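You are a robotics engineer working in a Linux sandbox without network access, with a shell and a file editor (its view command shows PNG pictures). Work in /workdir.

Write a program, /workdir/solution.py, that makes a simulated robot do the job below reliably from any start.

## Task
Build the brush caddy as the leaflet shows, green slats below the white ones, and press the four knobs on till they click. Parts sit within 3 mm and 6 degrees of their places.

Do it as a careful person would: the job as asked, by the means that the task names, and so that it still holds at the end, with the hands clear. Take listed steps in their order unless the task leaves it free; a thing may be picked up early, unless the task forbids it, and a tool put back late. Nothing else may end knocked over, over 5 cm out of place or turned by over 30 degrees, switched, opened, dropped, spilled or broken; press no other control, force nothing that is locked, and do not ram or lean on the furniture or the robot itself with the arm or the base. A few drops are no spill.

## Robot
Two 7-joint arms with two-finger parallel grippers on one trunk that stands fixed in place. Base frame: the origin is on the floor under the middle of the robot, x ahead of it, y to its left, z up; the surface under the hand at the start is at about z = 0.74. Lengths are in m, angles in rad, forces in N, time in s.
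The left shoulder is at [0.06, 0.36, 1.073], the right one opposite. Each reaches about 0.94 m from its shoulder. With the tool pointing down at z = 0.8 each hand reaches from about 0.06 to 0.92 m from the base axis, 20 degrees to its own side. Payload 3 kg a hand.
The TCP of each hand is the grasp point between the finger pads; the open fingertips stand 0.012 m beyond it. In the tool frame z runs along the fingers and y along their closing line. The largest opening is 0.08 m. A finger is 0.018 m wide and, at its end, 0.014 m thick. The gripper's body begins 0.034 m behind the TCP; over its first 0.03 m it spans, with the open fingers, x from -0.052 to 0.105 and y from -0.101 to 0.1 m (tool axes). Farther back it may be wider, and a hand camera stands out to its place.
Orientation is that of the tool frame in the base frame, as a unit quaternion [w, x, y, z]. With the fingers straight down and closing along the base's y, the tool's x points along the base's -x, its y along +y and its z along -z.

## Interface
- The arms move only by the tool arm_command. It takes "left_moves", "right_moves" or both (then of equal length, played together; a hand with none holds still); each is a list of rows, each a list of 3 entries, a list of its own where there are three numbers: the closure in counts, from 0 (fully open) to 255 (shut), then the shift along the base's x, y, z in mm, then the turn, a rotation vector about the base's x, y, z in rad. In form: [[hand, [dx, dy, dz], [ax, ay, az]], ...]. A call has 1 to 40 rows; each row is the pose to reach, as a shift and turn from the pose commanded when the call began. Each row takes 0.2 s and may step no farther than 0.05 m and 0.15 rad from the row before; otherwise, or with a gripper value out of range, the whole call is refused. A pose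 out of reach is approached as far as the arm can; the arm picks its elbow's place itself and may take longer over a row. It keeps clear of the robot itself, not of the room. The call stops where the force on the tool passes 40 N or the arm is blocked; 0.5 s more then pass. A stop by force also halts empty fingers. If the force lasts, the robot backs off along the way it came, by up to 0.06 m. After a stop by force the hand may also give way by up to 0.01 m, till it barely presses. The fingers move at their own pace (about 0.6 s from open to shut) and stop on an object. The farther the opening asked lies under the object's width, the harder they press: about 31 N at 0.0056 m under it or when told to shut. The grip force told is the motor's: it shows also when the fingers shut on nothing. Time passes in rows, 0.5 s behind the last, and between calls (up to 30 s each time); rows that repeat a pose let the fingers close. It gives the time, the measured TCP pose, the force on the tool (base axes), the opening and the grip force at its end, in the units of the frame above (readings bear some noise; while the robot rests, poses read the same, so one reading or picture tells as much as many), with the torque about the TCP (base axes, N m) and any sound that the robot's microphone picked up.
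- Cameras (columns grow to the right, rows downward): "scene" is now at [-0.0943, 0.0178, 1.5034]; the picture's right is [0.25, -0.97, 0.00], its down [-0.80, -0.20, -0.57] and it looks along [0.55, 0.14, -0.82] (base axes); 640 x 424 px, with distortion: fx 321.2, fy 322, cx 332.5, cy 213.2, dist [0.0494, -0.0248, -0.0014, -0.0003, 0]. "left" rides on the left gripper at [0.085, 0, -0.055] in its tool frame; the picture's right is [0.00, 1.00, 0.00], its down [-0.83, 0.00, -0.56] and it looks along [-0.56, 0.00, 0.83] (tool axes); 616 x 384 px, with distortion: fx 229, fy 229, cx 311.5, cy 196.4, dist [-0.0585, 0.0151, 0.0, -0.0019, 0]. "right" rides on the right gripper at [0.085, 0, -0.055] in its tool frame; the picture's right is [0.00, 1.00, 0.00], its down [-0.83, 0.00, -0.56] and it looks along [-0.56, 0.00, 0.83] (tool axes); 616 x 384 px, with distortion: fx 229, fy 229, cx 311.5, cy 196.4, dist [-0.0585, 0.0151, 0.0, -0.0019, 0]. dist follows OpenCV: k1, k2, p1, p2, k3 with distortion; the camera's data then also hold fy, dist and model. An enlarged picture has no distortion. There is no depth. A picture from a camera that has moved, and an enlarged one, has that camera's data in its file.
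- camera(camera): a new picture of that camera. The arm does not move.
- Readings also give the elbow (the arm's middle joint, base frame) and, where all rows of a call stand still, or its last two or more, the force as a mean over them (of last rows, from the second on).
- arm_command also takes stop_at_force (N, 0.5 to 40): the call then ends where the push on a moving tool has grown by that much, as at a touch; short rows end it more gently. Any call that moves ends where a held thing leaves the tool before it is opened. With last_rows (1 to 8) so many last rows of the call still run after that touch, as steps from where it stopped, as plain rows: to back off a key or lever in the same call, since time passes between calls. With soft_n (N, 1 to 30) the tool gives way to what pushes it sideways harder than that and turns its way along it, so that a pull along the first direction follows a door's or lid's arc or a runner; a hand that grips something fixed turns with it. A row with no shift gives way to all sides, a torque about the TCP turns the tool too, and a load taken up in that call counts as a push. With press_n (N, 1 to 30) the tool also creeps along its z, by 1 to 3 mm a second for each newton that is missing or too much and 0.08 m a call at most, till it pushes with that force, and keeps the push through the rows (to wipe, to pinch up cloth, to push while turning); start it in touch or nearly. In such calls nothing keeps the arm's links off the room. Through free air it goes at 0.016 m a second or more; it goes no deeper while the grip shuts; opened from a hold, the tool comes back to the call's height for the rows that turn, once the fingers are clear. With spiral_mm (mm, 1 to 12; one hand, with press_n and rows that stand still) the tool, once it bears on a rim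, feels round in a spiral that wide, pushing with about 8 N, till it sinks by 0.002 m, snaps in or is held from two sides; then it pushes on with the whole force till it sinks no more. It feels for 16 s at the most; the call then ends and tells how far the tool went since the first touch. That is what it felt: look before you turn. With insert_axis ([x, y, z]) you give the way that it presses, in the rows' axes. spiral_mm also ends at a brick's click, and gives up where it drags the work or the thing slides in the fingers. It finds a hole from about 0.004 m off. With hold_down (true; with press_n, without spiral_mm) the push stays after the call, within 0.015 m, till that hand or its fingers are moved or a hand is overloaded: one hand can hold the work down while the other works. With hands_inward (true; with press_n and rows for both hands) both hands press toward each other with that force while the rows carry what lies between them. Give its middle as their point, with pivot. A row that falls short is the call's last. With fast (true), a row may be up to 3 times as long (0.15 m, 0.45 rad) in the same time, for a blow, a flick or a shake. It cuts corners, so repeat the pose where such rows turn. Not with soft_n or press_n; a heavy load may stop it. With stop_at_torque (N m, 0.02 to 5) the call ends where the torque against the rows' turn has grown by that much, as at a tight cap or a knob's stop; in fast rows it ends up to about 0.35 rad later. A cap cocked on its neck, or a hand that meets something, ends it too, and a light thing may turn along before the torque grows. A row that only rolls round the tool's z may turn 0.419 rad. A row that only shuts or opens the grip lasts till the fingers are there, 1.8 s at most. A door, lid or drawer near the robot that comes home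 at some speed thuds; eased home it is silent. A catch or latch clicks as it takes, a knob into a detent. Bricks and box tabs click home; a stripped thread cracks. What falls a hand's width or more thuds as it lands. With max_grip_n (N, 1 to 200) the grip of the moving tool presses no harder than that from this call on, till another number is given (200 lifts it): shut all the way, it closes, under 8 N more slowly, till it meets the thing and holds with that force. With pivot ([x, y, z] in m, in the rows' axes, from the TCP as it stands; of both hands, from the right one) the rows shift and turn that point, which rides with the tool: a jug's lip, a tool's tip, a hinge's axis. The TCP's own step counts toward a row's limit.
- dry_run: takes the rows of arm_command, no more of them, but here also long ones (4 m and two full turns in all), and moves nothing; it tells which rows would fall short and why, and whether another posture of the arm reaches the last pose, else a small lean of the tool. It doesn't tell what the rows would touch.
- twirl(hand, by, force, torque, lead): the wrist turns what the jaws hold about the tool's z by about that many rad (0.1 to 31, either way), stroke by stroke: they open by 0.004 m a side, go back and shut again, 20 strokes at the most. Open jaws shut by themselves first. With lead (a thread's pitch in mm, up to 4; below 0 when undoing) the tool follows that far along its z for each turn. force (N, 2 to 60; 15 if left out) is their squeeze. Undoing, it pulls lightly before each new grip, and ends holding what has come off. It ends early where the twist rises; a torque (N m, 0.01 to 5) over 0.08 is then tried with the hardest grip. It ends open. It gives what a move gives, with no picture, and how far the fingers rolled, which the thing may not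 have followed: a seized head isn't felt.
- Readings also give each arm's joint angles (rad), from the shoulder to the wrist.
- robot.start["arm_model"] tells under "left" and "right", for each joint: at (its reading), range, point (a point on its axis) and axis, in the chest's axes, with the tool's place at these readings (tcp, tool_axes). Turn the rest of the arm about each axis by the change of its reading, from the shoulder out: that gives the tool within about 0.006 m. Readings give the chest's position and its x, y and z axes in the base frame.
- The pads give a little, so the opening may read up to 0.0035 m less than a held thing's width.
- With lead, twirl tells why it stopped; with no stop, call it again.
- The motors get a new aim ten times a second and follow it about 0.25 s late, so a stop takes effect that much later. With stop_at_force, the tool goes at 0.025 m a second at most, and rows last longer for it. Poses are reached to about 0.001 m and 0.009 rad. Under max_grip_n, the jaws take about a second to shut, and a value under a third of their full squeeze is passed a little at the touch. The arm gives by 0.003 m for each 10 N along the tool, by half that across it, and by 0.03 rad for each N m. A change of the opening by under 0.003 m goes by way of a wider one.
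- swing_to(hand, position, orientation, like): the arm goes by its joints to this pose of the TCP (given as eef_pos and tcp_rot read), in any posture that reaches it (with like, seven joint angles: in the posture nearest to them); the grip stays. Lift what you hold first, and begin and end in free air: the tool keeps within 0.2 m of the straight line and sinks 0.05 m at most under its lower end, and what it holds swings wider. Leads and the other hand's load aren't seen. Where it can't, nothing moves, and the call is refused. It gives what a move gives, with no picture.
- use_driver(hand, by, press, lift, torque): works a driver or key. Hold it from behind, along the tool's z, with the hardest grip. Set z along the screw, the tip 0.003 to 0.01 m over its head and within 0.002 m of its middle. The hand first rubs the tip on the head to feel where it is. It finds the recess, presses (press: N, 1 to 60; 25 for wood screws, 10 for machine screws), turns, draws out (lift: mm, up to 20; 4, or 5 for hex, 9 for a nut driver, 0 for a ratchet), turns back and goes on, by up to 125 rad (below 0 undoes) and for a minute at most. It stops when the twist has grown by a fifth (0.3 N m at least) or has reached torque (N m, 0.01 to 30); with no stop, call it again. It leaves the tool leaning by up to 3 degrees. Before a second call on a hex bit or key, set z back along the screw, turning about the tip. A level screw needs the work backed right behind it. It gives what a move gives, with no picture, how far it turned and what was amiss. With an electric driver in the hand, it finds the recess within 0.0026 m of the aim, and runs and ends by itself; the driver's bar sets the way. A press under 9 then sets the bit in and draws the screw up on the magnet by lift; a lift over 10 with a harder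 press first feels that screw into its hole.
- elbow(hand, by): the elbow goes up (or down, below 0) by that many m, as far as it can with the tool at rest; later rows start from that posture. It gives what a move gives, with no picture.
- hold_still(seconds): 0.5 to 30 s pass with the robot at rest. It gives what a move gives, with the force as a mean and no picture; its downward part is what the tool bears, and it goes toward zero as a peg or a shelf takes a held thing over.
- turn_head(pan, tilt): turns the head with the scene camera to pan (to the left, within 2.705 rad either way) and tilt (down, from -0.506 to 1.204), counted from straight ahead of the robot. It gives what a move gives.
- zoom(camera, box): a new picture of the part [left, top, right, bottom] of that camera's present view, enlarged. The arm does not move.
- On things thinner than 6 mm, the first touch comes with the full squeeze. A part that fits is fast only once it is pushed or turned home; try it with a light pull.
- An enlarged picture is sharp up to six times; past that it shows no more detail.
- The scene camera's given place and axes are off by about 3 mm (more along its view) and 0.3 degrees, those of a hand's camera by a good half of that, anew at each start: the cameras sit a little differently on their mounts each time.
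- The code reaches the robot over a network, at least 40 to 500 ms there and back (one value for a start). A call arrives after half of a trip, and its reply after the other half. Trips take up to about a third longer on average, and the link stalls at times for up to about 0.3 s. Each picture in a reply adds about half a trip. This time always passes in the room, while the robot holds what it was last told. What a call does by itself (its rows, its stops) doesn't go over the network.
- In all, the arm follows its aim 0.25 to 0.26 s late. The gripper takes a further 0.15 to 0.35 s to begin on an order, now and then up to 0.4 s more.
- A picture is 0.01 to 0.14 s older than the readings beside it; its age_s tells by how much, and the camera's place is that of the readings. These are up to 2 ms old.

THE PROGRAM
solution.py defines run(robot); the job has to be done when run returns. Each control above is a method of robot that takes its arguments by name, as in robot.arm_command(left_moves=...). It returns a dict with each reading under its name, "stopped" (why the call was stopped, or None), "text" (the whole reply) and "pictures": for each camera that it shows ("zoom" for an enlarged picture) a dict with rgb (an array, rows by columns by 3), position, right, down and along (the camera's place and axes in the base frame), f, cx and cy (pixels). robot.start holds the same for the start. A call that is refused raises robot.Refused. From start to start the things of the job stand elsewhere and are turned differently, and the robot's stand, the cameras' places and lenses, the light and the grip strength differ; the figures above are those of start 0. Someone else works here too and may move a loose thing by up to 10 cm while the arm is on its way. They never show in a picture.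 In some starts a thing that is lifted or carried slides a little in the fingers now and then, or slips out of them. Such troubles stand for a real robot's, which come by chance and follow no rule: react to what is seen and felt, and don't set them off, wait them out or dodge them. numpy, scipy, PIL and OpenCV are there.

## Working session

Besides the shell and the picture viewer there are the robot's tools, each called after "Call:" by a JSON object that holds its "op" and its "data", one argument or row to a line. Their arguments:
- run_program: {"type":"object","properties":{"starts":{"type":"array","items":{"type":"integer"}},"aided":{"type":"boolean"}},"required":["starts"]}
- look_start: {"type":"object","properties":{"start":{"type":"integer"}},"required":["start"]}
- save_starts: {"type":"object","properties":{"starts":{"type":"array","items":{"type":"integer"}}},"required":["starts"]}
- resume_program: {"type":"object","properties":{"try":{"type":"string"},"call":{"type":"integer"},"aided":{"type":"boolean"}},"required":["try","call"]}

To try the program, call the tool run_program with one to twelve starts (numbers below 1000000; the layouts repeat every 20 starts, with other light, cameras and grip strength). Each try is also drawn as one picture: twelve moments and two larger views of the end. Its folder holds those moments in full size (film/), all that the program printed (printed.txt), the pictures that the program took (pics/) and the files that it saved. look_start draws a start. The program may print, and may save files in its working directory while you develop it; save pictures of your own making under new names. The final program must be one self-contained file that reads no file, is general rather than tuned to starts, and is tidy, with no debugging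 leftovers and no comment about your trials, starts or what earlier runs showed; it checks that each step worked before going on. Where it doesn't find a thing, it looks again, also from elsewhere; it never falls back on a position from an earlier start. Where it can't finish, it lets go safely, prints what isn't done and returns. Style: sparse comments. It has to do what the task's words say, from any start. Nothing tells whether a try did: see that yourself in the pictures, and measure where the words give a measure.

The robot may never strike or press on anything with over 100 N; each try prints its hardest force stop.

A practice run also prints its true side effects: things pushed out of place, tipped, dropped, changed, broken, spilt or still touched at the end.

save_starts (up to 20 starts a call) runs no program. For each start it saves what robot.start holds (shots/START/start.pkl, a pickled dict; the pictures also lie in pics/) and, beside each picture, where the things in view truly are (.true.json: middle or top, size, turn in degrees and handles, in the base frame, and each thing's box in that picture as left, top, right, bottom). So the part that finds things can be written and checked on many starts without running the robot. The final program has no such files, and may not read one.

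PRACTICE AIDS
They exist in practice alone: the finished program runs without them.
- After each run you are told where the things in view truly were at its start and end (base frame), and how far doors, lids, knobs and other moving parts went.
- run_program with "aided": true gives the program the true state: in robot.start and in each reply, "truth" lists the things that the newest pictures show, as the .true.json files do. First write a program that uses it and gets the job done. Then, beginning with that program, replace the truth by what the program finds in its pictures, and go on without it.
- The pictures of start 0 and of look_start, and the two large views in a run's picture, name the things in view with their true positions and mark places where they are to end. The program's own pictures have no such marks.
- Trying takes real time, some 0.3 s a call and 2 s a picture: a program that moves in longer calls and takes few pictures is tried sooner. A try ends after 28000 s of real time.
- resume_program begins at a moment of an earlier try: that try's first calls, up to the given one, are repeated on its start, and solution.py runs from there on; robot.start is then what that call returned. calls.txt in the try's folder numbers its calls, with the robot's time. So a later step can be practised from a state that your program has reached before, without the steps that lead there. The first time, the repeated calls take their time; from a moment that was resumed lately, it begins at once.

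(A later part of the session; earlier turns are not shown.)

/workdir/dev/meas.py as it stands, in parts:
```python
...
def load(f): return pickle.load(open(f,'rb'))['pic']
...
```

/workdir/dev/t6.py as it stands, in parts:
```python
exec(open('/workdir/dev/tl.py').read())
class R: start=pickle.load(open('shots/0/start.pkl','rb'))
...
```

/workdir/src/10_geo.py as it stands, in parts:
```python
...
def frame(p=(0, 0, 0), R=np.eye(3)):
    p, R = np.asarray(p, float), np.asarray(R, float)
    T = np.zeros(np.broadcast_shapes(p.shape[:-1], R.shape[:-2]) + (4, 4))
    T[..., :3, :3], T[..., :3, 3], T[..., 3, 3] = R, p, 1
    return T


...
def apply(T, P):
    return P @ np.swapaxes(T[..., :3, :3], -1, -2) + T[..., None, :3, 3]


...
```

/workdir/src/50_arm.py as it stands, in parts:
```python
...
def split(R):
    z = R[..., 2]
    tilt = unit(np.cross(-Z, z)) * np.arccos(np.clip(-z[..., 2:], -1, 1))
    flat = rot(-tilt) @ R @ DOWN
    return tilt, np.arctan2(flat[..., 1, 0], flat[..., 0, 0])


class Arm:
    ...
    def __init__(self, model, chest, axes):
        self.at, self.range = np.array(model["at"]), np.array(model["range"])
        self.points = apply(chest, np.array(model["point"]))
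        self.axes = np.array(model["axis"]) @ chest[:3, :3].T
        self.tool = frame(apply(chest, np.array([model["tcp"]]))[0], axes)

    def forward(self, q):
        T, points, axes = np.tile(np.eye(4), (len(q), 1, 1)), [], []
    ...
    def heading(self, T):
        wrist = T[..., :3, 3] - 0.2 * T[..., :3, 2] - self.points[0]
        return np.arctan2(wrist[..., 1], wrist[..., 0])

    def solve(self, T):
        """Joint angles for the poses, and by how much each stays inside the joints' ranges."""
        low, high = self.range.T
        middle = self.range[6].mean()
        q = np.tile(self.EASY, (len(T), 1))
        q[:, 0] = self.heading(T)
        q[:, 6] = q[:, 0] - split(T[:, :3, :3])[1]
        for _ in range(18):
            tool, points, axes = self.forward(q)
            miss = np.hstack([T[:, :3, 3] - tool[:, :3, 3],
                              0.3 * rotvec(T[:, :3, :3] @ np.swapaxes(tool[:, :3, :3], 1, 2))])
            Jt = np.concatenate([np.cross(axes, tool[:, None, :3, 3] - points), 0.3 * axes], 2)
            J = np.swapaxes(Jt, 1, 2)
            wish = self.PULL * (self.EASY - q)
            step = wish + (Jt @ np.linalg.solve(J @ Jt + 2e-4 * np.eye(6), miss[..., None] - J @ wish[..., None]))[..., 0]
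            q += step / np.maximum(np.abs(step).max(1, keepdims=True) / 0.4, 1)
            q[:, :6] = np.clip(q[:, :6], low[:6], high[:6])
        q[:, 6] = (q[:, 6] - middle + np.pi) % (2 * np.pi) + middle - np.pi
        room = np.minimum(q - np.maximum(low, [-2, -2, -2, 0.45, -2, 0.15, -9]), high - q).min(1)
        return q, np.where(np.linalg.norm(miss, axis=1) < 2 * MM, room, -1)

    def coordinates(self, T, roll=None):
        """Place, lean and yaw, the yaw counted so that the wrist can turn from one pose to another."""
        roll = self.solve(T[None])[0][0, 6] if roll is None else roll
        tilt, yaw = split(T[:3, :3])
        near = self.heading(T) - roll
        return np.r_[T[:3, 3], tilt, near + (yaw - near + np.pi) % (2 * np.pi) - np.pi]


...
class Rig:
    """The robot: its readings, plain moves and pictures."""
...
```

Call:
{"op": "run_program", "data": {
  "starts": [40,41,42,43,44,45,46,47,48,49],
  "aided": true
}}

```text
start 40: the program ran to its end; ended at 73 s after 75 calls; force stops 5, the hardest at 53 N; side effects: none; picture: runs/012_start40/film.png
truly, at the start (base frame, m): caddy floor middle [0.423, 0.174, 0.799], turned -4.0 degrees; grooved post middle [0.416, -0.24, 0.782], turned 97.0 degrees; grooved post middle [0.564, -0.238, 0.782], turned 140.0 degrees; grooved post middle [0.452, -0.151, 0.782], turned 143.0 degrees; grooved post middle [0.365, -0.172, 0.782], turned 149.0 degrees; long slat middle [0.371, 0.542, 0.746], turned -4.0 degrees; long slat middle [0.622, 0.36, 0.746], turned -101.0 degrees; long slat middle [0.479, 0.45, 0.765], turned -90.0 degrees; long slat middle [0.456, 0.325, 0.746], turned 5.0 degrees; short slat middle [0.335, 0.026, 0.765], turned -111.0 degrees; short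 slat middle [0.599, 0.192, 0.746], turned 123.0 degrees; short slat middle [0.596, -0.108, 0.746], turned -57.0 degrees; short slat middle [0.278, -0.281, 0.746], turned -41.0 degrees; handle board middle [0.546, 0.463, 0.821], turned -92.0 degrees; top rail middle [0.277, 0.378, 0.746], turned 170.0 degrees; top rail middle [0.26, 0.143, 0.746], turned -3.0 degrees
truly, at the end (base frame, m): caddy floor middle [0.423, 0.174, 0.799], turned -4.0 degrees; grooved post middle [0.416, -0.24, 0.782], turned 97.0 degrees; grooved post middle [0.564, -0.238, 0.782], turned 140.0 degrees; grooved post middle [0.452, -0.151, 0.782], turned 143.0 degrees; grooved post middle [0.365, -0.172, 0.782], turned 149.0 degrees; long slat middle [0.371, 0.542, 0.746], turned -4.0 degrees; long slat middle [0.622, 0.36, 0.746], turned -101.0 degrees; long slat middle [0.479, 0.45, 0.765], turned -90.0 degrees; long slat middle [0.456, 0.325, 0.746], turned 5.0 degrees; short slat middle [0.335, 0.026, 0.765], turned -111.0 degrees; short slat middle [0.599, 0.192, 0.746], turned 123.0 degrees; short slat middle [0.596, -0.108, 0.746], turned -57.0 degrees; short slat middle [0.278, -0.281, 0.746], turned -41.0 degrees; handle board middle [0.546, 0.463, 0.821], turned -92.0 degrees; top rail middle [0.277, 0.378, 0.746], turned 170.0 degrees; top rail middle [0.26, 0.143, 0.746], turned -3.0 degrees
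dry 15.762519121170044
stopped in row 19 (left hand): the force on the tool passed its limit at 42 N (the readings are from after the stop) (hand on the other arm); the commanded pose is now the measured one
stopped in row 6 (right hand): the force on the tool passed its limit at 51 N (the readings are from after the stop) (hand on the other arm); the commanded pose is now the measured one
stopped in row 11 (right hand): the force on the tool passed its limit at 46 N (the readings are from after the stop) (hand on the other arm); the commanded pose is now the measured one
stopped in row 7 (left hand): the force on the tool passed its limit at 40 N (the readings are from after the stop) (hand on the other arm); the commanded pose is now the measured one
stopped in row 3 (left hand): the force on the tool passed its limit at 53 N (the readings are from after the stop) (hand on the other arm); the commanded pose is now the measured one

start 41: the program ran to its end; ended at 64 s after 75 calls; force stops 0; side effects: none; picture: runs/012_start41/film.png
truly, at the start (base frame, m): caddy floor middle [0.625, 0.076, 0.799], turned -88.0 degrees; grooved post middle [0.741, -0.036, 0.782], turned -144.0 degrees; grooved post middle [0.405, -0.376, 0.782], turned 61.0 degrees; grooved post middle [0.786, 0.06, 0.782], turned -138.0 degrees; grooved post middle [0.445, -0.231, 0.782], turned 168.0 degrees; long slat middle [0.491, 0.3, 0.765], turned -90.0 degrees; long slat middle [0.583, 0.3, 0.765], turned -90.0 degrees; long slat middle [0.796, 0.293, 0.746], turned -101.0 degrees; long slat middle [0.418, 0.309, 0.746], turned -125.0 degrees; short slat middle [0.626, -0.321, 0.746], turned -85.0 degrees; short slat middle [0.746, -0.192, 0.746],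 turned -161.0 degrees; short slat middle [0.417, -0.119, 0.746], turned -166.0 degrees; short slat middle [0.507, -0.239, 0.761], turned 91.0 degrees; handle board middle [0.7, 0.32, 0.821], turned -87.0 degrees; top rail middle [0.397, 0.129, 0.746], turned -1.0 degrees; top rail middle [0.443, -0.021, 0.746], turned 128.0 degrees
truly, at the end (base frame, m): caddy floor middle [0.625, 0.076, 0.799], turned -88.0 degrees; grooved post middle [0.741, -0.036, 0.782], turned -144.0 degrees; grooved post middle [0.405, -0.376, 0.782], turned 61.0 degrees; grooved post middle [0.786, 0.06, 0.782], turned -138.0 degrees; grooved post middle [0.445, -0.231, 0.782], turned 168.0 degrees; long slat middle [0.491, 0.3, 0.765], turned -90.0 degrees; long slat middle [0.583, 0.3, 0.765], turned -90.0 degrees; long slat middle [0.796, 0.293, 0.746], turned -101.0 degrees; long slat middle [0.418, 0.309, 0.746], turned -125.0 degrees; short slat middle [0.626, -0.321, 0.746], turned -85.0 degrees; short slat middle [0.746, -0.192, 0.746], turned -161.0 degrees; short slat middle [0.417, -0.119, 0.746], turned -166.0 degrees; short slat middle [0.507, -0.239, 0.761], turned 91.0 degrees; handle board middle [0.7, 0.32, 0.821], turned -87.0 degrees; top rail middle [0.397, 0.129, 0.746], turned -1.0 degrees; top rail middle [0.443, -0.021, 0.746], turned 128.0 degrees
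dry 16.551265478134155

start 42: the program ran to its end; ended at 62 s after 75 calls; force stops 0; side effects: none; picture: runs/012_start42/film.png
truly, at the start (base frame, m): caddy floor middle [0.622, 0.046, 0.799], turned 87.0 degrees; grooved post middle [0.404, -0.406, 0.782], turned 109.0 degrees; grooved post middle [0.466, -0.162, 0.782], turned -15.0 degrees; grooved post middle [0.793, 0.063, 0.782], turned -95.0 degrees; grooved post middle [0.517, -0.409, 0.782], turned 119.0 degrees; long slat middle [0.788, 0.208, 0.746], turned 92.0 degrees; long slat middle [0.546, 0.279, 0.765], turned -85.0 degrees; long slat middle [0.591, 0.283, 0.765], turned -85.0 degrees; long slat middle [0.429, 0.418, 0.746], turned 35.0 degrees; short slat middle [0.436, -0.29, 0.746], turned 118.0 degrees; short slat middle [0.757, -0.087, 0.746], turned -68.0 degrees; short slat middle [0.645, -0.36, 0.746], turned 120.0 degrees; short slat middle [0.573, -0.184, 0.765], turned -108.0 degrees; handle board middle [0.699, 0.334, 0.821], turned -88.0 degrees; top rail middle [0.411, 0.141, 0.746], turned 12.0 degrees; top rail middle [0.385, -0.065, 0.746], turned 0.0 degrees
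truly, at the end (base frame, m): caddy floor middle [0.622, 0.046, 0.799], turned 87.0 degrees; grooved post middle [0.404, -0.406, 0.782], turned 109.0 degrees; grooved post middle [0.466, -0.162, 0.782], turned -15.0 degrees; grooved post middle [0.793, 0.063, 0.782], turned -95.0 degrees; grooved post middle [0.517, -0.409, 0.782], turned 119.0 degrees; long slat middle [0.788, 0.208, 0.746], turned 92.0 degrees; long slat middle [0.546, 0.279, 0.765], turned -85.0 degrees; long slat middle [0.591, 0.283, 0.765], turned -85.0 degrees; long slat middle [0.429, 0.418, 0.746], turned 35.0 degrees; short slat middle [0.436, -0.29, 0.746], turned 118.0 degrees; short slat middle [0.757, -0.087, 0.746], turned -68.0 degrees; short slat middle [0.645, -0.36, 0.746], turned 120.0 degrees; short slat middle [0.573, -0.184, 0.765], turned -108.0 degrees; handle board middle [0.699, 0.334, 0.821], turned -88.0 degrees; top rail middle [0.411, 0.141, 0.746], turned 12.0 degrees; top rail middle [0.385, -0.065, 0.746], turned 0.0 degrees
dry 16.927242755889893

start 43: the program ran to its end; ended at 69 s after 75 calls; force stops 1, the hardest at 60 N; side effects: none; picture: runs/012_start43/film.png
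truly, at the start (base frame, m): caddy floor middle [0.462, 0.116, 0.799], turned -88.0 degrees; grooved post middle [0.587, 0.022, 0.782], turned -65.0 degrees; grooved post middle [0.544, -0.236, 0.782], turned -162.0 degrees; grooved post middle [0.295, -0.29, 0.782], turned -93.0 degrees; grooved post middle [0.471, -0.222, 0.782], turned 117.0 degrees; long slat middle [0.385, 0.39, 0.765], turned -87.0 degrees; long slat middle [0.477, 0.395, 0.765], turned -87.0 degrees; long slat middle [0.657, 0.167, 0.746], turned 127.0 degrees; long slat middle [0.431, 0.392, 0.765], turned -87.0 degrees; short slat middle [0.397, -0.216, 0.746], turned 107.0 degrees; short slat middle [0.325, -0.062, 0.746], turned 92.0 degrees; short slat middle [0.66, 0.002, 0.746], turned 104.0 degrees; short slat middle [0.658, -0.137, 0.746], turned -105.0 degrees; handle board middle [0.612, 0.359, 0.821], turned -118.0 degrees; top rail middle [0.327, 0.356, 0.746], turned 5.0 degrees; top rail middle [0.322, 0.157, 0.746], turned 180.0 degrees
truly, at the end (base frame, m): caddy floor middle [0.462, 0.116, 0.799], turned -88.0 degrees; grooved post middle [0.587, 0.022, 0.782], turned -65.0 degrees; grooved post middle [0.544, -0.236, 0.782], turned -162.0 degrees; grooved post middle [0.295, -0.29, 0.782], turned -93.0 degrees; grooved post middle [0.471, -0.222, 0.782], turned 117.0 degrees; long slat middle [0.385, 0.39, 0.765], turned -87.0 degrees; long slat middle [0.477, 0.395, 0.765], turned -87.0 degrees; long slat middle [0.657, 0.167, 0.746], turned 127.0 degrees; long slat middle [0.431, 0.392, 0.765], turned -87.0 degrees; short slat middle [0.397, -0.216, 0.746], turned 107.0 degrees; short slat middle [0.325, -0.062, 0.746], turned 92.0 degrees; short slat middle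 [0.66, 0.002, 0.746], turned 104.0 degrees; short slat middle [0.658, -0.137, 0.746], turned -105.0 degrees; handle board middle [0.612, 0.359, 0.821], turned -118.0 degrees; top rail middle [0.327, 0.356, 0.746], turned 5.0 degrees; top rail middle [0.322, 0.157, 0.746], turned 180.0 degrees
dry 19.084750175476074
stopped in row 16 (left hand): the force on the tool passed its limit at 60 N (the readings are from after the stop) (hand on the other arm); the commanded pose is now the measured one

start 44: the program ran to its end; ended at 66 s after 75 calls; force stops 1, the hardest at 62 N; side effects: none; picture: runs/012_start44/film.png
truly, at the start (base frame, m): caddy floor middle [0.492, -0.029, 0.799], turned -120.0 degrees; grooved post middle [0.531, -0.234, 0.782], turned -15.0 degrees; grooved post middle [0.263, -0.335, 0.782], turned -86.0 degrees; grooved post middle [0.646, -0.368, 0.782], turned -115.0 degrees; grooved post middle [0.419, -0.465, 0.782], turned 124.0 degrees; long slat middle [0.357, 0.251, 0.765], turned -99.0 degrees; long slat middle [0.448, 0.237, 0.765], turned -99.0 degrees; long slat middle [0.222, 0.099, 0.746], turned 88.0 degrees; long slat middle [0.28, 0.248, 0.746], turned -80.0 degrees; short slat middle [0.467, -0.371, 0.746], turned -132.0 degrees; short slat middle [0.632, -0.452, 0.746], turned 164.0 degrees; short slat middle [0.604, -0.27, 0.746], turned 137.0 degrees; short slat middle [0.246, -0.07, 0.746], turned -92.0 degrees; handle board middle [0.567, 0.216, 0.821], turned -95.0 degrees; top rail middle [0.336, -0.067, 0.746], turned -179.0 degrees; top rail middle [0.284, -0.126, 0.746], turned -3.0 degrees
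truly, at the end (base frame, m): caddy floor middle [0.492, -0.029, 0.799], turned -120.0 degrees; grooved post middle [0.531, -0.234, 0.782], turned -15.0 degrees; grooved post middle [0.263, -0.335, 0.782], turned -86.0 degrees; grooved post middle [0.646, -0.368, 0.782], turned -115.0 degrees; grooved post middle [0.419, -0.465, 0.782], turned 124.0 degrees; long slat middle [0.357, 0.251, 0.765], turned -99.0 degrees; long slat middle [0.448, 0.237, 0.765], turned -99.0 degrees; long slat middle [0.222, 0.099, 0.746], turned 88.0 degrees; long slat middle [0.28, 0.248, 0.746], turned -80.0 degrees; short slat middle [0.467, -0.371, 0.746], turned -132.0 degrees; short slat middle [0.632, -0.452, 0.746], turned 164.0 degrees; short slat middle [0.604, -0.27, 0.746], turned 137.0 degrees; short slat middle [0.246, -0.07, 0.746], turned -92.0 degrees; handle board middle [0.567, 0.216, 0.821], turned -95.0 degrees; top rail middle [0.336, -0.067, 0.746], turned -179.0 degrees; top rail middle [0.284, -0.126, 0.746], turned -3.0 degrees
dry 14.954855918884277
stopped in row 13 (left hand): the force on the tool passed its limit at 62 N (the readings are from after the stop) (hand on the other arm); the commanded pose is now the measured one

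start 45: the program ran to its end; ended at 69 s after 75 calls; force stops 5, the hardest at 55 N; side effects: none; picture: runs/012_start45/film.png
truly, at the start (base frame, m): caddy floor middle [0.444, 0.115, 0.799], turned -93.0 degrees; grooved post middle [0.556, 0.035, 0.782], turned -101.0 degrees; grooved post middle [0.474, -0.346, 0.782], turned 111.0 degrees; grooved post middle [0.533, -0.212, 0.782], turned 160.0 degrees; grooved post middle [0.33, -0.198, 0.782], turned 172.0 degrees; long slat middle [0.292, 0.319, 0.746], turned 83.0 degrees; long slat middle [0.438, 0.36, 0.765], turned -87.0 degrees; long slat middle [0.484, 0.363, 0.765], turned -87.0 degrees; long slat middle [0.221, 0.276, 0.746], turned -89.0 degrees; short slat middle [0.379, -0.124, 0.765], turned -88.0 degrees; short slat middle [0.466, -0.042, 0.746], turned -7.0 degrees; short slat middle [0.598, 0.18, 0.746], turned 109.0 degrees; short slat middle [0.608, -0.052, 0.746], turned -125.0 degrees; handle board middle [0.559, 0.349, 0.821], turned -99.0 degrees; top rail middle [0.332, 0.111, 0.746], turned 2.0 degrees; top rail middle [0.305, -0.057, 0.746], turned -9.0 degrees
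truly, at the end (base frame, m): caddy floor middle [0.444, 0.115, 0.799], turned -93.0 degrees; grooved post middle [0.556, 0.035, 0.782], turned -101.0 degrees; grooved post middle [0.474, -0.346, 0.782], turned 111.0 degrees; grooved post middle [0.533, -0.212, 0.782], turned 160.0 degrees; grooved post middle [0.33, -0.198, 0.782], turned 172.0 degrees; long slat middle [0.292, 0.319, 0.746], turned 83.0 degrees; long slat middle [0.438, 0.36, 0.765], turned -87.0 degrees; long slat middle [0.484, 0.363, 0.765], turned -87.0 degrees; long slat middle [0.221, 0.276, 0.746], turned -89.0 degrees; short slat middle [0.379, -0.124, 0.765], turned -88.0 degrees; short slat middle [0.466, -0.042, 0.746], turned -7.0 degrees; short slat middle [0.598, 0.18, 0.746], turned 109.0 degrees; short slat middle [0.608, -0.052, 0.746], turned -125.0 degrees; handle board middle [0.559, 0.349, 0.821], turned -99.0 degrees; top rail middle [0.332, 0.111, 0.746], turned 2.0 degrees; top rail middle [0.305, -0.057, 0.746], turned -9.0 degrees
dry 13.497634410858154
stopped in row 17 (left hand): the force on the tool passed its limit at 44 N (the readings are from after the stop) (hand on the other arm); the commanded pose is now the measured one
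stopped in row 6 (right hand): the force on the tool passed its limit at 54 N (the readings are from after the stop) (hand on the other arm); the commanded pose is now the measured one
stopped in row 10 (left hand): the force on the tool passed its limit at 40 N (the readings are from after the stop) (hand on the other arm); the commanded pose is now the measured one
stopped in row 7 (left hand): the force on the tool passed its limit at 40 N (the readings are from after the stop) (hand on the other arm); the commanded pose is now the measured one
stopped in row 4 (left hand): the force on the tool passed its limit at 55 N (the readings are from after the stop) (hand on the other arm); the commanded pose is now the measured one

start 46: the program ran to its end; ended at 86 s after 75 calls; force stops 0; side effects: none; picture: runs/012_start46/film.png
truly, at the start (base frame, m): caddy floor middle [0.581, 0.025, 0.799], turned 68.0 degrees; grooved post middle [0.29, -0.228, 0.782], turned 6.0 degrees; grooved post middle [0.619, -0.293, 0.782], turned -135.0 degrees; grooved post middle [0.447, -0.269, 0.782], turned 69.0 degrees; grooved post middle [0.278, -0.143, 0.782], turned 179.0 degrees; long slat middle [0.327, 0.386, 0.761], turned -57.0 degrees; long slat middle [0.694, 0.305, 0.746], turned 77.0 degrees; long slat middle [0.535, 0.337, 0.765], turned -87.0 degrees; long slat middle [0.444, 0.333, 0.765], turned -87.0 degrees; short slat middle [0.411, -0.154, 0.765], turned -91.0 degrees; short slat middle [0.539, -0.278, 0.746], turned -82.0 degrees; short slat middle [0.515, -0.423, 0.746], turned -166.0 degrees; short slat middle [0.333, -0.449, 0.746], turned -145.0 degrees; handle board middle [0.594, 0.334, 0.821], turned -91.0 degrees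; top rail middle [0.461, 0.213, 0.746], turned -93.0 degrees; top rail middle [0.404, 0.063, 0.746], turned -155.0 degrees
truly, at the end (base frame, m): caddy floor middle [0.581, 0.025, 0.799], turned 68.0 degrees; grooved post middle [0.29, -0.228, 0.782], turned 6.0 degrees; grooved post middle [0.619, -0.293, 0.782], turned -135.0 degrees; grooved post middle [0.447, -0.269, 0.782], turned 69.0 degrees; grooved post middle [0.278, -0.143, 0.782], turned 179.0 degrees; long slat middle [0.327, 0.386, 0.761], turned -57.0 degrees; long slat middle [0.694, 0.305, 0.746], turned 77.0 degrees; long slat middle [0.535, 0.337, 0.765], turned -87.0 degrees; long slat middle [0.444, 0.333, 0.765], turned -87.0 degrees; short slat middle [0.411, -0.154, 0.765], turned -91.0 degrees; short slat middle [0.539, -0.278, 0.746], turned -82.0 degrees; short slat middle [0.515, -0.423, 0.746], turned -166.0 degrees; short slat middle [0.333, -0.449, 0.746], turned -145.0 degrees; handle board middle [0.594, 0.334, 0.821], turned -91.0 degrees; top rail middle [0.461, 0.213, 0.746], turned -93.0 degrees; top rail middle [0.404, 0.063, 0.746], turned -155.0 degrees
dry 15.359169960021973

start 47: the program ran to its end; ended at 73 s after 75 calls; force stops 0; side effects: none; picture: runs/012_start47/film.png
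truly, at the start (base frame, m): caddy floor middle [0.552, 0.156, 0.799], turned -9.0 degrees; grooved post middle [0.615, 0.028, 0.782], turned 176.0 degrees; grooved post middle [0.369, -0.286, 0.782], turned -36.0 degrees; grooved post middle [0.51, -0.269, 0.782], turned 108.0 degrees; grooved post middle [0.548, -0.332, 0.782], turned 63.0 degrees; long slat middle [0.361, 0.241, 0.746], turned 89.0 degrees; long slat middle [0.477, 0.386, 0.765], turned -104.0 degrees; long slat middle [0.522, 0.375, 0.765], turned -104.0 degrees; long slat middle [0.433, 0.397, 0.765], turned -104.0 degrees; short slat middle [0.622, -0.064, 0.746], turned 125.0 degrees; short slat middle [0.515, -0.001, 0.746], turned -127.0 degrees; short slat middle [0.63, -0.223, 0.746], turned -104.0 degrees; short slat middle [0.734, -0.305, 0.746], turned 100.0 degrees; handle board middle [0.601, 0.387, 0.821], turned -99.0 degrees; top rail middle [0.283, 0.276, 0.746], turned 12.0 degrees; top rail middle [0.323, 0.041, 0.746], turned -11.0 degrees
truly, at the end (base frame, m): caddy floor middle [0.552, 0.156, 0.799], turned -9.0 degrees; grooved post middle [0.615, 0.028, 0.782], turned 176.0 degrees; grooved post middle [0.369, -0.286, 0.782], turned -36.0 degrees; grooved post middle [0.51, -0.269, 0.782], turned 108.0 degrees; grooved post middle [0.548, -0.332, 0.782], turned 63.0 degrees; long slat middle [0.361, 0.241, 0.746], turned 89.0 degrees; long slat middle [0.477, 0.386, 0.765], turned -104.0 degrees; long slat middle [0.522, 0.375, 0.765], turned -104.0 degrees; long slat middle [0.433, 0.397, 0.765], turned -104.0 degrees; short slat middle [0.622, -0.064, 0.746], turned 125.0 degrees; short slat middle [0.515, -0.001, 0.746], turned -127.0 degrees; short slat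 middle [0.63, -0.223, 0.746], turned -104.0 degrees; short slat middle [0.734, -0.305, 0.746], turned 100.0 degrees; handle board middle [0.601, 0.387, 0.821], turned -99.0 degrees; top rail middle [0.283, 0.276, 0.746], turned 12.0 degrees; top rail middle [0.323, 0.041, 0.746], turned -11.0 degrees
dry 11.208327531814575

start 48: the program ran to its end; ended at 102 s after 75 calls; force stops 2, the hardest at 52 N; side effects: pressed on the robot itself with the arm or base; picture: runs/012_start48/film.png
truly, at the start (base frame, m): caddy floor middle [0.476, 0.102, 0.799], turned -84.0 degrees; grooved post middle [0.565, -0.299, 0.782], turned -126.0 degrees; grooved post middle [0.491, -0.401, 0.782], turned 64.0 degrees; grooved post middle [0.732, -0.131, 0.782], turned 69.0 degrees; grooved post middle [0.258, -0.268, 0.782], turned -1.0 degrees; long slat middle [0.286, 0.308, 0.746], turned 168.0 degrees; long slat middle [0.435, 0.357, 0.765], turned -92.0 degrees; long slat middle [0.481, 0.355, 0.765], turned -92.0 degrees; long slat middle [0.389, 0.358, 0.765], turned -92.0 degrees; short slat middle [0.457, -0.225, 0.746], turned 81.0 degrees; short slat middle [0.612, -0.127, 0.746], turned 166.0 degrees; short slat middle [0.267, -0.115, 0.746], turned 18.0 degrees; short slat middle [0.411, -0.382, 0.746], turned 81.0 degrees; handle board middle [0.554, 0.336, 0.821], turned -91.0 degrees; top rail middle [0.32, 0.172, 0.746], turned -153.0 degrees; top rail middle [0.275, 0.008, 0.746], turned 0.0 degrees
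truly, at the end (base frame, m): caddy floor middle [0.476, 0.102, 0.799], turned -84.0 degrees; grooved post middle [0.565, -0.299, 0.782], turned -126.0 degrees; grooved post middle [0.491, -0.401, 0.782], turned 64.0 degrees; grooved post middle [0.732, -0.131, 0.782], turned 69.0 degrees; grooved post middle [0.258, -0.268, 0.782], turned -1.0 degrees; long slat middle [0.286, 0.308, 0.746], turned 168.0 degrees; long slat middle [0.435, 0.357, 0.765], turned -92.0 degrees; long slat middle [0.481, 0.355, 0.765], turned -92.0 degrees; long slat middle [0.389, 0.358, 0.765], turned -92.0 degrees; short slat middle [0.457, -0.225, 0.746], turned 81.0 degrees; short slat middle [0.612, -0.127, 0.746], turned 166.0 degrees; short slat middle [0.267, -0.115, 0.746], turned 18.0 degrees; short slat middle [0.411, -0.382, 0.746], turned 81.0 degrees; handle board middle [0.554, 0.336, 0.821], turned -91.0 degrees; top rail middle [0.32, 0.172, 0.746], turned -153.0 degrees; top rail middle [0.275, 0.008, 0.746], turned 0.0 degrees
dry 18.50698685646057
stopped in row 17 (left hand): the force on the tool passed its limit at 40 N (the readings are from after the stop) (hand on the other arm); the commanded pose is now the measured one
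stopped in row 6 (left hand): the force on the tool passed its limit at 52 N (the readings are from after the stop) (hand on the other arm); the commanded pose is now the measured one
stopped in row 7 (left hand): the arm was blocked (hand on the other arm); the commanded pose is now the measured one
stopped in row 4 (left hand): the arm was blocked (hand on the other arm); the commanded pose is now the measured one
stopped in row 1 (left hand): the arm was blocked (forearm on the robot's body); the commanded pose is now the measured one

start 49: the program ran to its end; ended at 65 s after 75 calls; force stops 1, the hardest at 59 N; side effects: none; picture: runs/012_start49/film.png
truly, at the start (base frame, m): caddy floor middle [0.468, -0.025, 0.799], turned 0.0 degrees; grooved post middle [0.278, -0.373, 0.782], turned 12.0 degrees; grooved post middle [0.228, -0.075, 0.782], turned 91.0 degrees; grooved post middle [0.496, -0.428, 0.782], turned 87.0 degrees; grooved post middle [0.504, -0.249, 0.782], turned -67.0 degrees; long slat middle [0.35, 0.292, 0.765], turned -90.0 degrees; long slat middle [0.26, 0.344, 0.746], turned 40.0 degrees; long slat middle [0.488, 0.292, 0.765], turned -90.0 degrees; long slat middle [0.495, 0.128, 0.746], turned -25.0 degrees; short slat middle [0.268, -0.169, 0.746], turned 103.0 degrees; short slat middle [0.313, -0.441, 0.746], turned 166.0 degrees; short slat middle [0.577, -0.173, 0.746], turned 102.0 degrees; short slat middle [0.419, -0.348, 0.746], turned 6.0 degrees; handle board middle [0.567, 0.311, 0.821], turned -81.0 degrees; top rail middle [0.248, 0.179, 0.746], turned -8.0 degrees; top rail middle [0.316, -0.025, 0.746], turned 8.0 degrees
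truly, at the end (base frame, m): caddy floor middle [0.468, -0.025, 0.799], turned 0.0 degrees; grooved post middle [0.278, -0.373, 0.782], turned 12.0 degrees; grooved post middle [0.228, -0.075, 0.782], turned 91.0 degrees; grooved post middle [0.496, -0.428, 0.782], turned 87.0 degrees; grooved post middle [0.504, -0.249, 0.782], turned -67.0 degrees; long slat middle [0.35, 0.292, 0.765], turned -90.0 degrees; long slat middle [0.26, 0.344, 0.746], turned 40.0 degrees; long slat middle [0.488, 0.292, 0.765], turned -90.0 degrees; long slat middle [0.495, 0.128, 0.746], turned -25.0 degrees; short slat middle [0.268, -0.169, 0.746], turned 103.0 degrees; short slat middle [0.313, -0.441, 0.746], turned 166.0 degrees; short slat middle [0.577, -0.173, 0.746], turned 102.0 degrees; short slat middle [0.419, -0.348, 0.746], turned 6.0 degrees; handle board middle [0.567, 0.311, 0.821], turned -81.0 degrees; top rail middle [0.248, 0.179, 0.746], turned -8.0 degrees; top rail middle [0.316, -0.025, 0.746], turned 8.0 degrees
dry 21.173717498779297
stopped in row 12 (left hand): the force on the tool passed its limit at 59 N (the readings are from after the stop) (hand on the other arm); the commanded pose is now the measured one
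```

View /workdir/runs/012_start48/film.png

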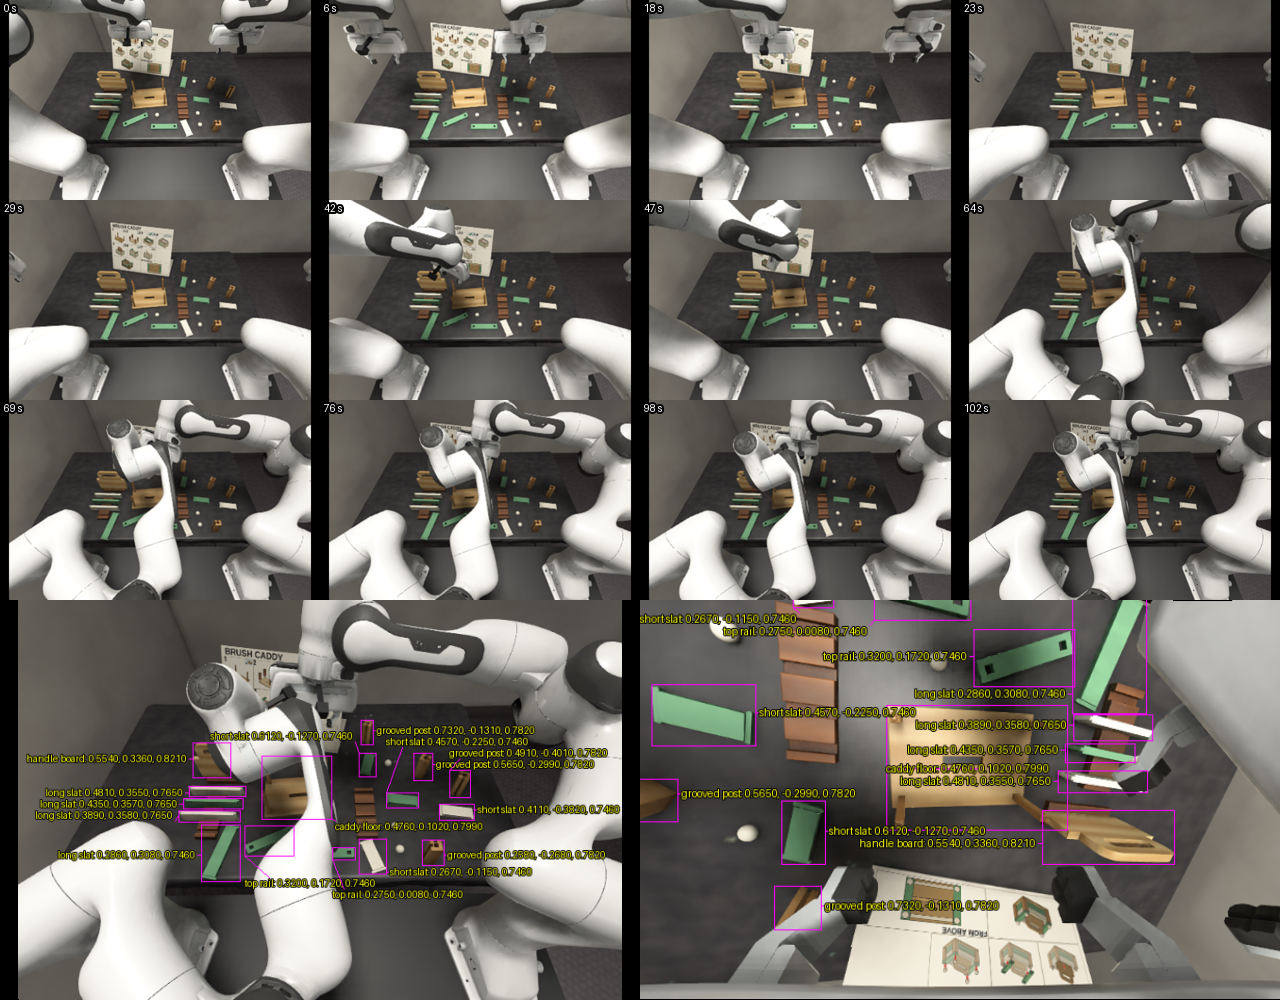

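```bash
cd /workdir && tail -32 runs/012_start44/calls.txt | cut -c1-200; python3 - <<'E'
import pickle,numpy as np
D=pickle.load(open('runs/012_start44/data.pkl','rb'))
for v in D['views'][8:]:
    r=v['read']; print(v['hand'],r['left_eef_pos'],r['left_elbow'],r['left_joint angles'],'|',r['right_eef_pos'],r['right_elbow'],r['right_joint angles'])
E
```

```text
44 23.0 s dry_run
45 23.1 s dry_run
46 23.3 s dry_run
47 23.4 s dry_run
48 23.5 s dry_run
49 27.4 s arm_command
50 28.5 s hold_still
51 28.6 s zoom
52 31.9 s arm_command
53 33.0 s hold_still
54 33.1 s zoom
55 36.3 s arm_command
56 37.4 s hold_still
57 37.5 s zoom
58 46.6 s arm_command
59 47.4 s arm_command
60 48.5 s hold_still
61 48.6 s zoom
62 49.7 s arm_command
63 53.5 s arm_command
64 54.6 s hold_still
65 54.7 s zoom
66 56.2 s arm_command
67 57.3 s hold_still
68 57.4 s zoom
69 58.6 s arm_command
70 59.7 s hold_still
71 59.8 s zoom
72 61.1 s arm_command
73 62.2 s hold_still
74 62.3 s zoom
75 65.5 s arm_command
left [0.5037, -0.0177, 1.0305] [0.1885, 0.2782, 1.3607] [0.564, 0.227, 0.0, 1.892, 0.517, 1.232, 1.035] | [0.2804, -0.5613, 1.1195] [-0.1193, -0.2872, 1.3388] [-0.473, -0.869, -0.215, 2.672, -0.168, 1.328, -0.576]
left [0.4147, 0.0257, 1.0128] [0.1028, 0.3194, 1.3923] [0.642, -0.072, 0.11, 2.295, 0.021, 0.99, 0.131] | [0.2804, -0.5613, 1.1196] [-0.1193, -0.2872, 1.3388] [-0.473, -0.869, -0.215, 2.672, -0.168, 1.328, -0.576]
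left [0.5015, -0.003, 1.0291] [0.1668, 0.2643, 1.3663] [0.637, 0.19, 0.15, 1.923, -0.356, 1.201, -0.976] | [0.2804, -0.5613, 1.1196] [-0.1193, -0.2872, 1.3388] [-0.473, -0.869, -0.215, 2.672, -0.168, 1.328, -0.576]
left [0.4818, -0.0215, 1.0301] [-0.0408, 0.0519, 1.053] [2.129, 1.719, -1.883, 2.128, 1.431, 1.499, 2.068] | [0.2804, -0.5613, 1.1196] [-0.1193, -0.2872, 1.3388] [-0.473, -0.869, -0.215, 2.672, -0.168, 1.328, -0.576]
right [0.4888, 0.0041, 1.0242] [-0.0305, 0.0473, 1.0558] [2.101, 1.705, -1.878, 2.152, 1.422, 1.527, 2.105] | [0.4496, -0.1725, 1.0519] [0.0483, -0.2571, 1.3819] [-0.733, -0.391, 0.962, 2.325, 0.641, 1.37, 0.466]
right [0.4886, 0.0074, 1.0234] [-0.031, 0.0463, 1.0535] [2.105, 1.707, -1.876, 2.162, 1.428, 1.524, 2.1] | [0.4495, -0.1687, 1.0506] [0.0454, -0.2568, 1.385] [-0.712, -0.4, 0.955, 2.337, 0.649, 1.344, 0.4]
right [0.4888, 0.0078, 1.0236] [-0.031, 0.0463, 1.0535] [2.105, 1.705, -1.876, 2.164, 1.429, 1.524, 2.101] | [0.4497, -0.1682, 1.051] [0.0454, -0.2568, 1.385] [-0.71, -0.4, 0.955, 2.335, 0.649, 1.342, 0.396]
right [0.4888, 0.0078, 1.0236] [-0.031, 0.0463, 1.0535] [2.105, 1.705, -1.876, 2.164, 1.429, 1.524, 2.101] | [0.4497, -0.1682, 1.051] [0.0454, -0.2568, 1.385] [-0.71, -0.4, 0.955, 2.335, 0.649, 1.342, 0.396]
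```

```bash
cd /workdir && python3 - <<'E'
s=open('src/50_arm.py').read()
s=s.replace("""        self.tool = frame(apply(chest, np.array([model["tcp"]]))[0], axes)
""","""        self.tool = frame(apply(chest, np.array([model["tcp"]]))[0], axes)
        self.pan, self.roll = np.sign(self.axes[0, 2]), np.sign(self.axes[6] @ axes[:, 2])
""")
s=s.replace("""        q[:, 0] = self.heading(T)
        q[:, 6] = q[:, 0] - split(T[:, :3, :3])[1]
""","""        q[:, 0] = self.pan * self.heading(T)
        q[:, 6] = self.roll * (self.heading(T) - split(T[:, :3, :3])[1])
""")
s=s.replace("near = self.heading(T) - roll","near = self.heading(T) - self.roll * roll")
open('src/50_arm.py','w').write(s)
E
cat > dev/t7.py <<'E'
exec(open('/workdir/dev/tl.py').read())
import collections
rows=[]
for s in range(40,50):
    D=pickle.load(open(f'runs/012_start{s}/data.pkl','rb'))
    class R: start=D['start']
    rig=Rig(R)
    if s==40: print([(a.pan,a.roll,a.range[6]) for a in rig.arms.values()])
    for h,T,path,r in D['dry']:
        if h=='left': continue
        q,room=rig.arms[h].solve(path)
        rows.append((room.min(),room[-1],q[room.argmin()],r))
rows.sort(key=lambda r:r[0])
import re
print(collections.Counter(('in reach' in r[3] and 'short' not in r[3], 'neg1' if r[0]==-1 else 'neg' if r[0]<0 else '<.1' if r[0]<.1 else '<.2' if r[0]<.2 else 'ok') for r in rows))
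for r in rows:
    if r[0]>-.5 and 'short' in r[3] or 'REF' in r[3]: print(round(r[0],2),round(r[1],2),r[2],r[3][:330].replace('\n',' '))
print([r[3] for r in rows if 'short' not in r[3]][:3])
E
python3 dev/t7.py
```

```text
[(np.float64(-1.0), np.float64(-1.0), array([-3.65,  2.08])), (np.float64(1.0), np.float64(1.0), array([-3.65,  2.08]))]
Counter({(True, '<.1'): 28, (True, '<.2'): 27, (True, 'neg'): 19, (True, 'ok'): 18, (False, 'neg'): 17, (False, 'neg1'): 15, (False, '<.1'): 12, (True, 'neg1'): 7, (False, '<.2'): 6, (False, 'ok'): 1})
-0.27 -0.27 [ 0.58 -0.02 -0.    2.24  0.06  1.26 -3.91] right hand would fall short: row 12, 13 (row 12: joint 2, 7 at its end (1 is at the shoulder); short by 0.002 m and 0.262 rad; another posture of the arm reaches the last pose)
-0.26 -0.26 [ 0.08  0.79  0.13  1.34  0.84  0.98 -3.91] right hand would fall short: row 13, 14, 15 (row 13: joint 7 at its end (1 is at the shoulder); short by 0.005 m and 0.454 rad; another posture of the arm reaches the last pose)
-0.26 -0.26 [0.32 1.12 0.14 0.94 0.74 1.15 2.34] right hand would fall short: row 11 (row 11: joint 7 at its end (1 is at the shoulder); short by 0.027 m and 0.087 rad; another posture of the arm reaches the last pose)
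-0.24 -0.24 [ 0.76  0.85  0.    1.33  0.    0.96 -3.89] right hand would fall short: row 12, 13, 14, 15, 16 (row 12: joint 2, 7 at its end (1 is at the shoulder); short by 0.007 m and 0.733 rad; another posture of the arm reaches the last pose)
-0.23 -0.23 [ 1.33  0.13 -0.    1.99 -0.    1.03 -3.88] right hand would fall short: row 12, 13, 14, 15, 16, 17, 18 (row 12: joint 2, 7 at its end (1 is at the shoulder); short by 0.007 m and 0.995 rad; another posture of the arm reaches the last pose)
-0.22 -0.22 [ 0.04  1.01 -0.05  1.29 -0.16  0.52 -3.87] right hand would fall short: row 12, 13 (row 12: joint 7 at its end (1 is at the shoulder); short by 0.002 m and 0.262 rad; another posture of the arm reaches the last pose)
-0.21 -0.21 [0.38 1.36 0.04 0.49 0.19 1.56 2.29] right hand would fall short: row 10 (row 10: joint 7 at its end (1 is at the shoulder); short by 0.008 m and 0.017 rad; no clear posture reaches the last pose from here; it does with the tool turned by [0.105, -0.227, -0.052] rad about the base axes)
-0.19 -0.19 [ 0.91  0.19  0.19  2.19  1.14 -0.04 -3.29] right hand would fall short: row 14 (row 14: joint 7 at its end (1 is at the shoulder); short by 0.003 m and 0.838 rad; another posture of the arm reaches the last pose)
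-0.16 -0.16 [ 0.95  0.08 -0.    2.05 -0.    1.01 -3.81] right hand would fall short: row 12, 13, 14, 15 (row 12: joint 2, 7 at its end (1 is at the shoulder); short by 0.006 m and 0.628 rad; another posture of the arm reaches the last pose)
-0.14 -0.14 [ 0.19  0.04  0.01  2.42  0.49  0.45 -3.79] right hand would fall short: row 12, 13 (row 12: joint 7 at its end (1 is at the shoulder); short by 0.002 m and 0.157 rad; another posture of the arm reaches the last pose)
-0.13 -0.13 [ 0.34  0.02  0.    2.16  0.    0.96 -3.78] right hand would fall short: row 12, 13 (row 12: joint 2, 7 at its end (1 is at the shoulder); short by 0.002 m and 0.262 rad; another posture of the arm reaches the last pose)
-0.09 -0.09 [ 0.97  0.5   0.    1.43  0.    1.2  -3.74] right hand would fall short: row 12, 13, 14, 15, 16, 17 (row 12: joint 2, 7 at its end (1 is at the shoulder); short by 0.008 m and 0.803 rad; another posture of the arm reaches the last pose)
-0.07 -0.07 [ 0.76  0.05  0.01  2.35  0.53  0.63 -3.71] right hand would fall short: row 12, 13, 14, 15, 16 (row 12: joint 2, 7 at its end (1 is at the shoulder); short by 0.006 m and 0.646 rad; another posture of the arm reaches the last pose)
-0.03 -0.03 [ 1.23  0.26  0.03  2.23  0.24  0.31 -3.68] right hand would fall short: row 12, 13, 14, 15, 16, 17, 18 (row 12: joint 7 at its end (1 is at the shoulder); short by 0.008 m and 0.977 rad; another posture of the arm reaches the last pose)
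-0.02 -0.02 [ 0.6   0.72 -0.03  1.53 -0.25  1.65 -3.66] right hand would fall short: row 12, 13, 14, 15 (row 12: joint 2, 7 at its end (1 is at the shoulder); short by 0.004 m and 0.559 rad; another posture of the arm reaches the last pose)
-0.01 -0.01 [ 0.39  0.75 -0.04  1.27 -0.2   0.84 -3.65] right hand would fall short: row 12, 13, 14, 15 (row 12: joint 7 at its end (1 is at the shoulder); short by 0.004 m and 0.506 rad; another posture of the arm reaches the last pose)
-0.01 0.16 [ 0.47 -0.24  0.11  2.77 -0.66  0.14 -1.93] right hand would fall short: row 12, 13, 14, 15 (row 12: joint 7 at its end (1 is at the shoulder); short by 0.005 m and 0.681 rad; another posture of the arm reaches the last pose)
0.02 0.02 [ 0.15  1.34  0.    0.47 -0.    1.33  1.93] right hand would fall short: row 10 (row 10: the arm is stretched; short by 0.003 m and 0.0 rad; no clear posture reaches the last pose from here; it does with the tool turned by [0.279, -0.436, 0.0] rad about the base axes)
0.02 0.02 [ 0.59  0.49 -0.05  1.84 -0.61  1.37 -3.63] right hand would fall short: row 13, 14, 15 (row 13: joint 2, 7 at its end (1 is at the shoulder); short by 0.003 m and 0.367 rad; another posture of the arm reaches the last pose)
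0.02 0.02 [ 0.97  0.11 -0.04  2.19 -0.76  0.17 -1.31] right hand would fall short: row 14 (row 14: joint 7 at its end (1 is at the shoulder); short by 0.004 m and 1.047 rad; another posture of the arm reaches the last pose)
0.02 0.1 [ 0.21 -0.99 -0.    3.01  0.02  1.23 -1.26] right hand would fall short: row 12, 13, 14, 15, 16, 17 (row 12: the arm would meet the robot's body; short by 0.01 m and 1.082 rad; another posture of the arm reaches the last pose)
0.03 0.1 [ 0.31 -1.06  0.    3.   -0.01  1.33 -1.48] right hand would fall short: row 12, 13, 14, 15, 16, 17 (row 12: the arm would meet the robot's body; short by 0.008 m and 0.96 rad; another posture of the arm reaches the last pose)
0.05 0.29 [ 0.28 -1.01 -0.    2.99  0.    1.16 -1.14] right hand would fall short: row 13, 14, 15, 16, 17, 18 (row 13: the arm would meet the robot's body; short by 0.009 m and 1.03 rad; another posture of the arm reaches the last pose)
0.06 0.06 [ 0.99  0.57 -0.05  1.52 -0.37  0.98 -3.58] right hand would fall short: row 12, 13, 14, 15, 16 (row 12: joint 2, 7 at its end (1 is at the shoulder); short by 0.008 m and 0.785 rad; another posture of the arm reaches the last pose)
0.08 0.28 [ 0.34 -1.01 -0.    2.96  0.02  1.02 -1.77] right hand would fall short: row 12, 13, 14, 15, 16 (row 12: joint 2, 7 at its end (1 is at the shoulder); short by 0.006 m and 0.698 rad; another posture of the arm reaches the last pose)
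0.08 0.08 [ 0.45  0.22 -0.01  1.79 -0.36  1.84 -3.57] right hand would fall short: row 12, 13 (row 12: joint 2, 7 at its end (1 is at the shoulder); short by 0.002 m and 0.209 rad; another posture of the arm reaches the last pose)
0.08 0.08 [ 0.93 -0.65 -0.    2.78  0.    1.01 -3.57] right hand would fall short: row 13, 14, 15 (row 13: joint 2, 7 at its end (1 is at the shoulder); short by 0.004 m and 0.454 rad; another posture of the arm reaches the last pose)
0.09 0.29 [ 0.23 -0.96 -0.    2.94  0.    1.16 -1.83] right hand would fall short: row 12, 13, 14 (row 12: the arm would meet the robot's body; short by 0.004 m and 0.646 rad; another posture of the arm reaches the last pose)
0.09 0.14 [-0.   -0.59 -0.    2.94  0.    0.79 -1.8 ] right hand would fall short: row 12, 13, 14 (row 12: joint 7 at its end (1 is at the shoulder); short by 0.003 m and 0.419 rad; another posture of the arm reaches the last pose)
0.11 0.11 [ 0.63  1.2   0.    0.56  0.    1.38 -3.2 ] right hand would fall short: row 12, 13, 14, 15 (row 12: joint 7 at its end (1 is at the shoulder); short by 0.01 m and 0.925 rad; another posture of the arm reaches the last pose)
0.13 0.13 [ 0.28 -0.98 -0.04  2.91  0.29  1.4  -1.52] right hand would fall short: row 13, 14, 15 (row 13: joint 7 at its end (1 is at the shoulder); short by 0.008 m and 0.855 rad; another posture of the arm reaches the last pose)
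0.13 0.15 [ 0.23 -0.99  0.01  2.9  -0.05  1.31 -1.18] right hand would fall short: row 13, 14, 15, 16, 17, 18 (row 13: the arm would meet the robot's body; short by 0.008 m and 0.925 rad; another posture of the arm reaches the last pose)
0.18 0.18 [ 0.07  1.05  0.07  1.16  0.34  1.   -3.47] right hand would fall short: row 13, 14 (row 13: joint 7 at its end (1 is at the shoulder); short by 0.003 m and 0.559 rad; another posture of the arm reaches the last pose)
0.18 0.2 [ 0.39 -1.06 -0.04  2.86  0.26  1.39 -2.52] right hand would fall short: row 13, 14 (row 13: joint 2, 7 at its end (1 is at the shoulder); short by 0.003 m and 0.349 rad; another posture of the arm reaches the last pose)
0.19 0.19 [ 0.37  0.5  -0.06  2.   -0.7   1.19 -3.46] right hand would fall short: row 13, 14 (row 13: joint 2, 7 at its end (1 is at the shoulder); short by 0.002 m and 0.227 rad; another posture of the arm reaches the last pose)
0.24 0.24 [ 0.65  0.55 -0.    1.31 -0.    1.28 -3.4 ] right hand would fall short: row 12, 13, 14, 15, 16 (row 12: joint 2, 7 at its end (1 is at the shoulder); short by 0.007 m and 0.768 rad; another posture of the arm reaches the last pose)
['every row is in reach', 'every row is in reach', 'every row is in reach']
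```

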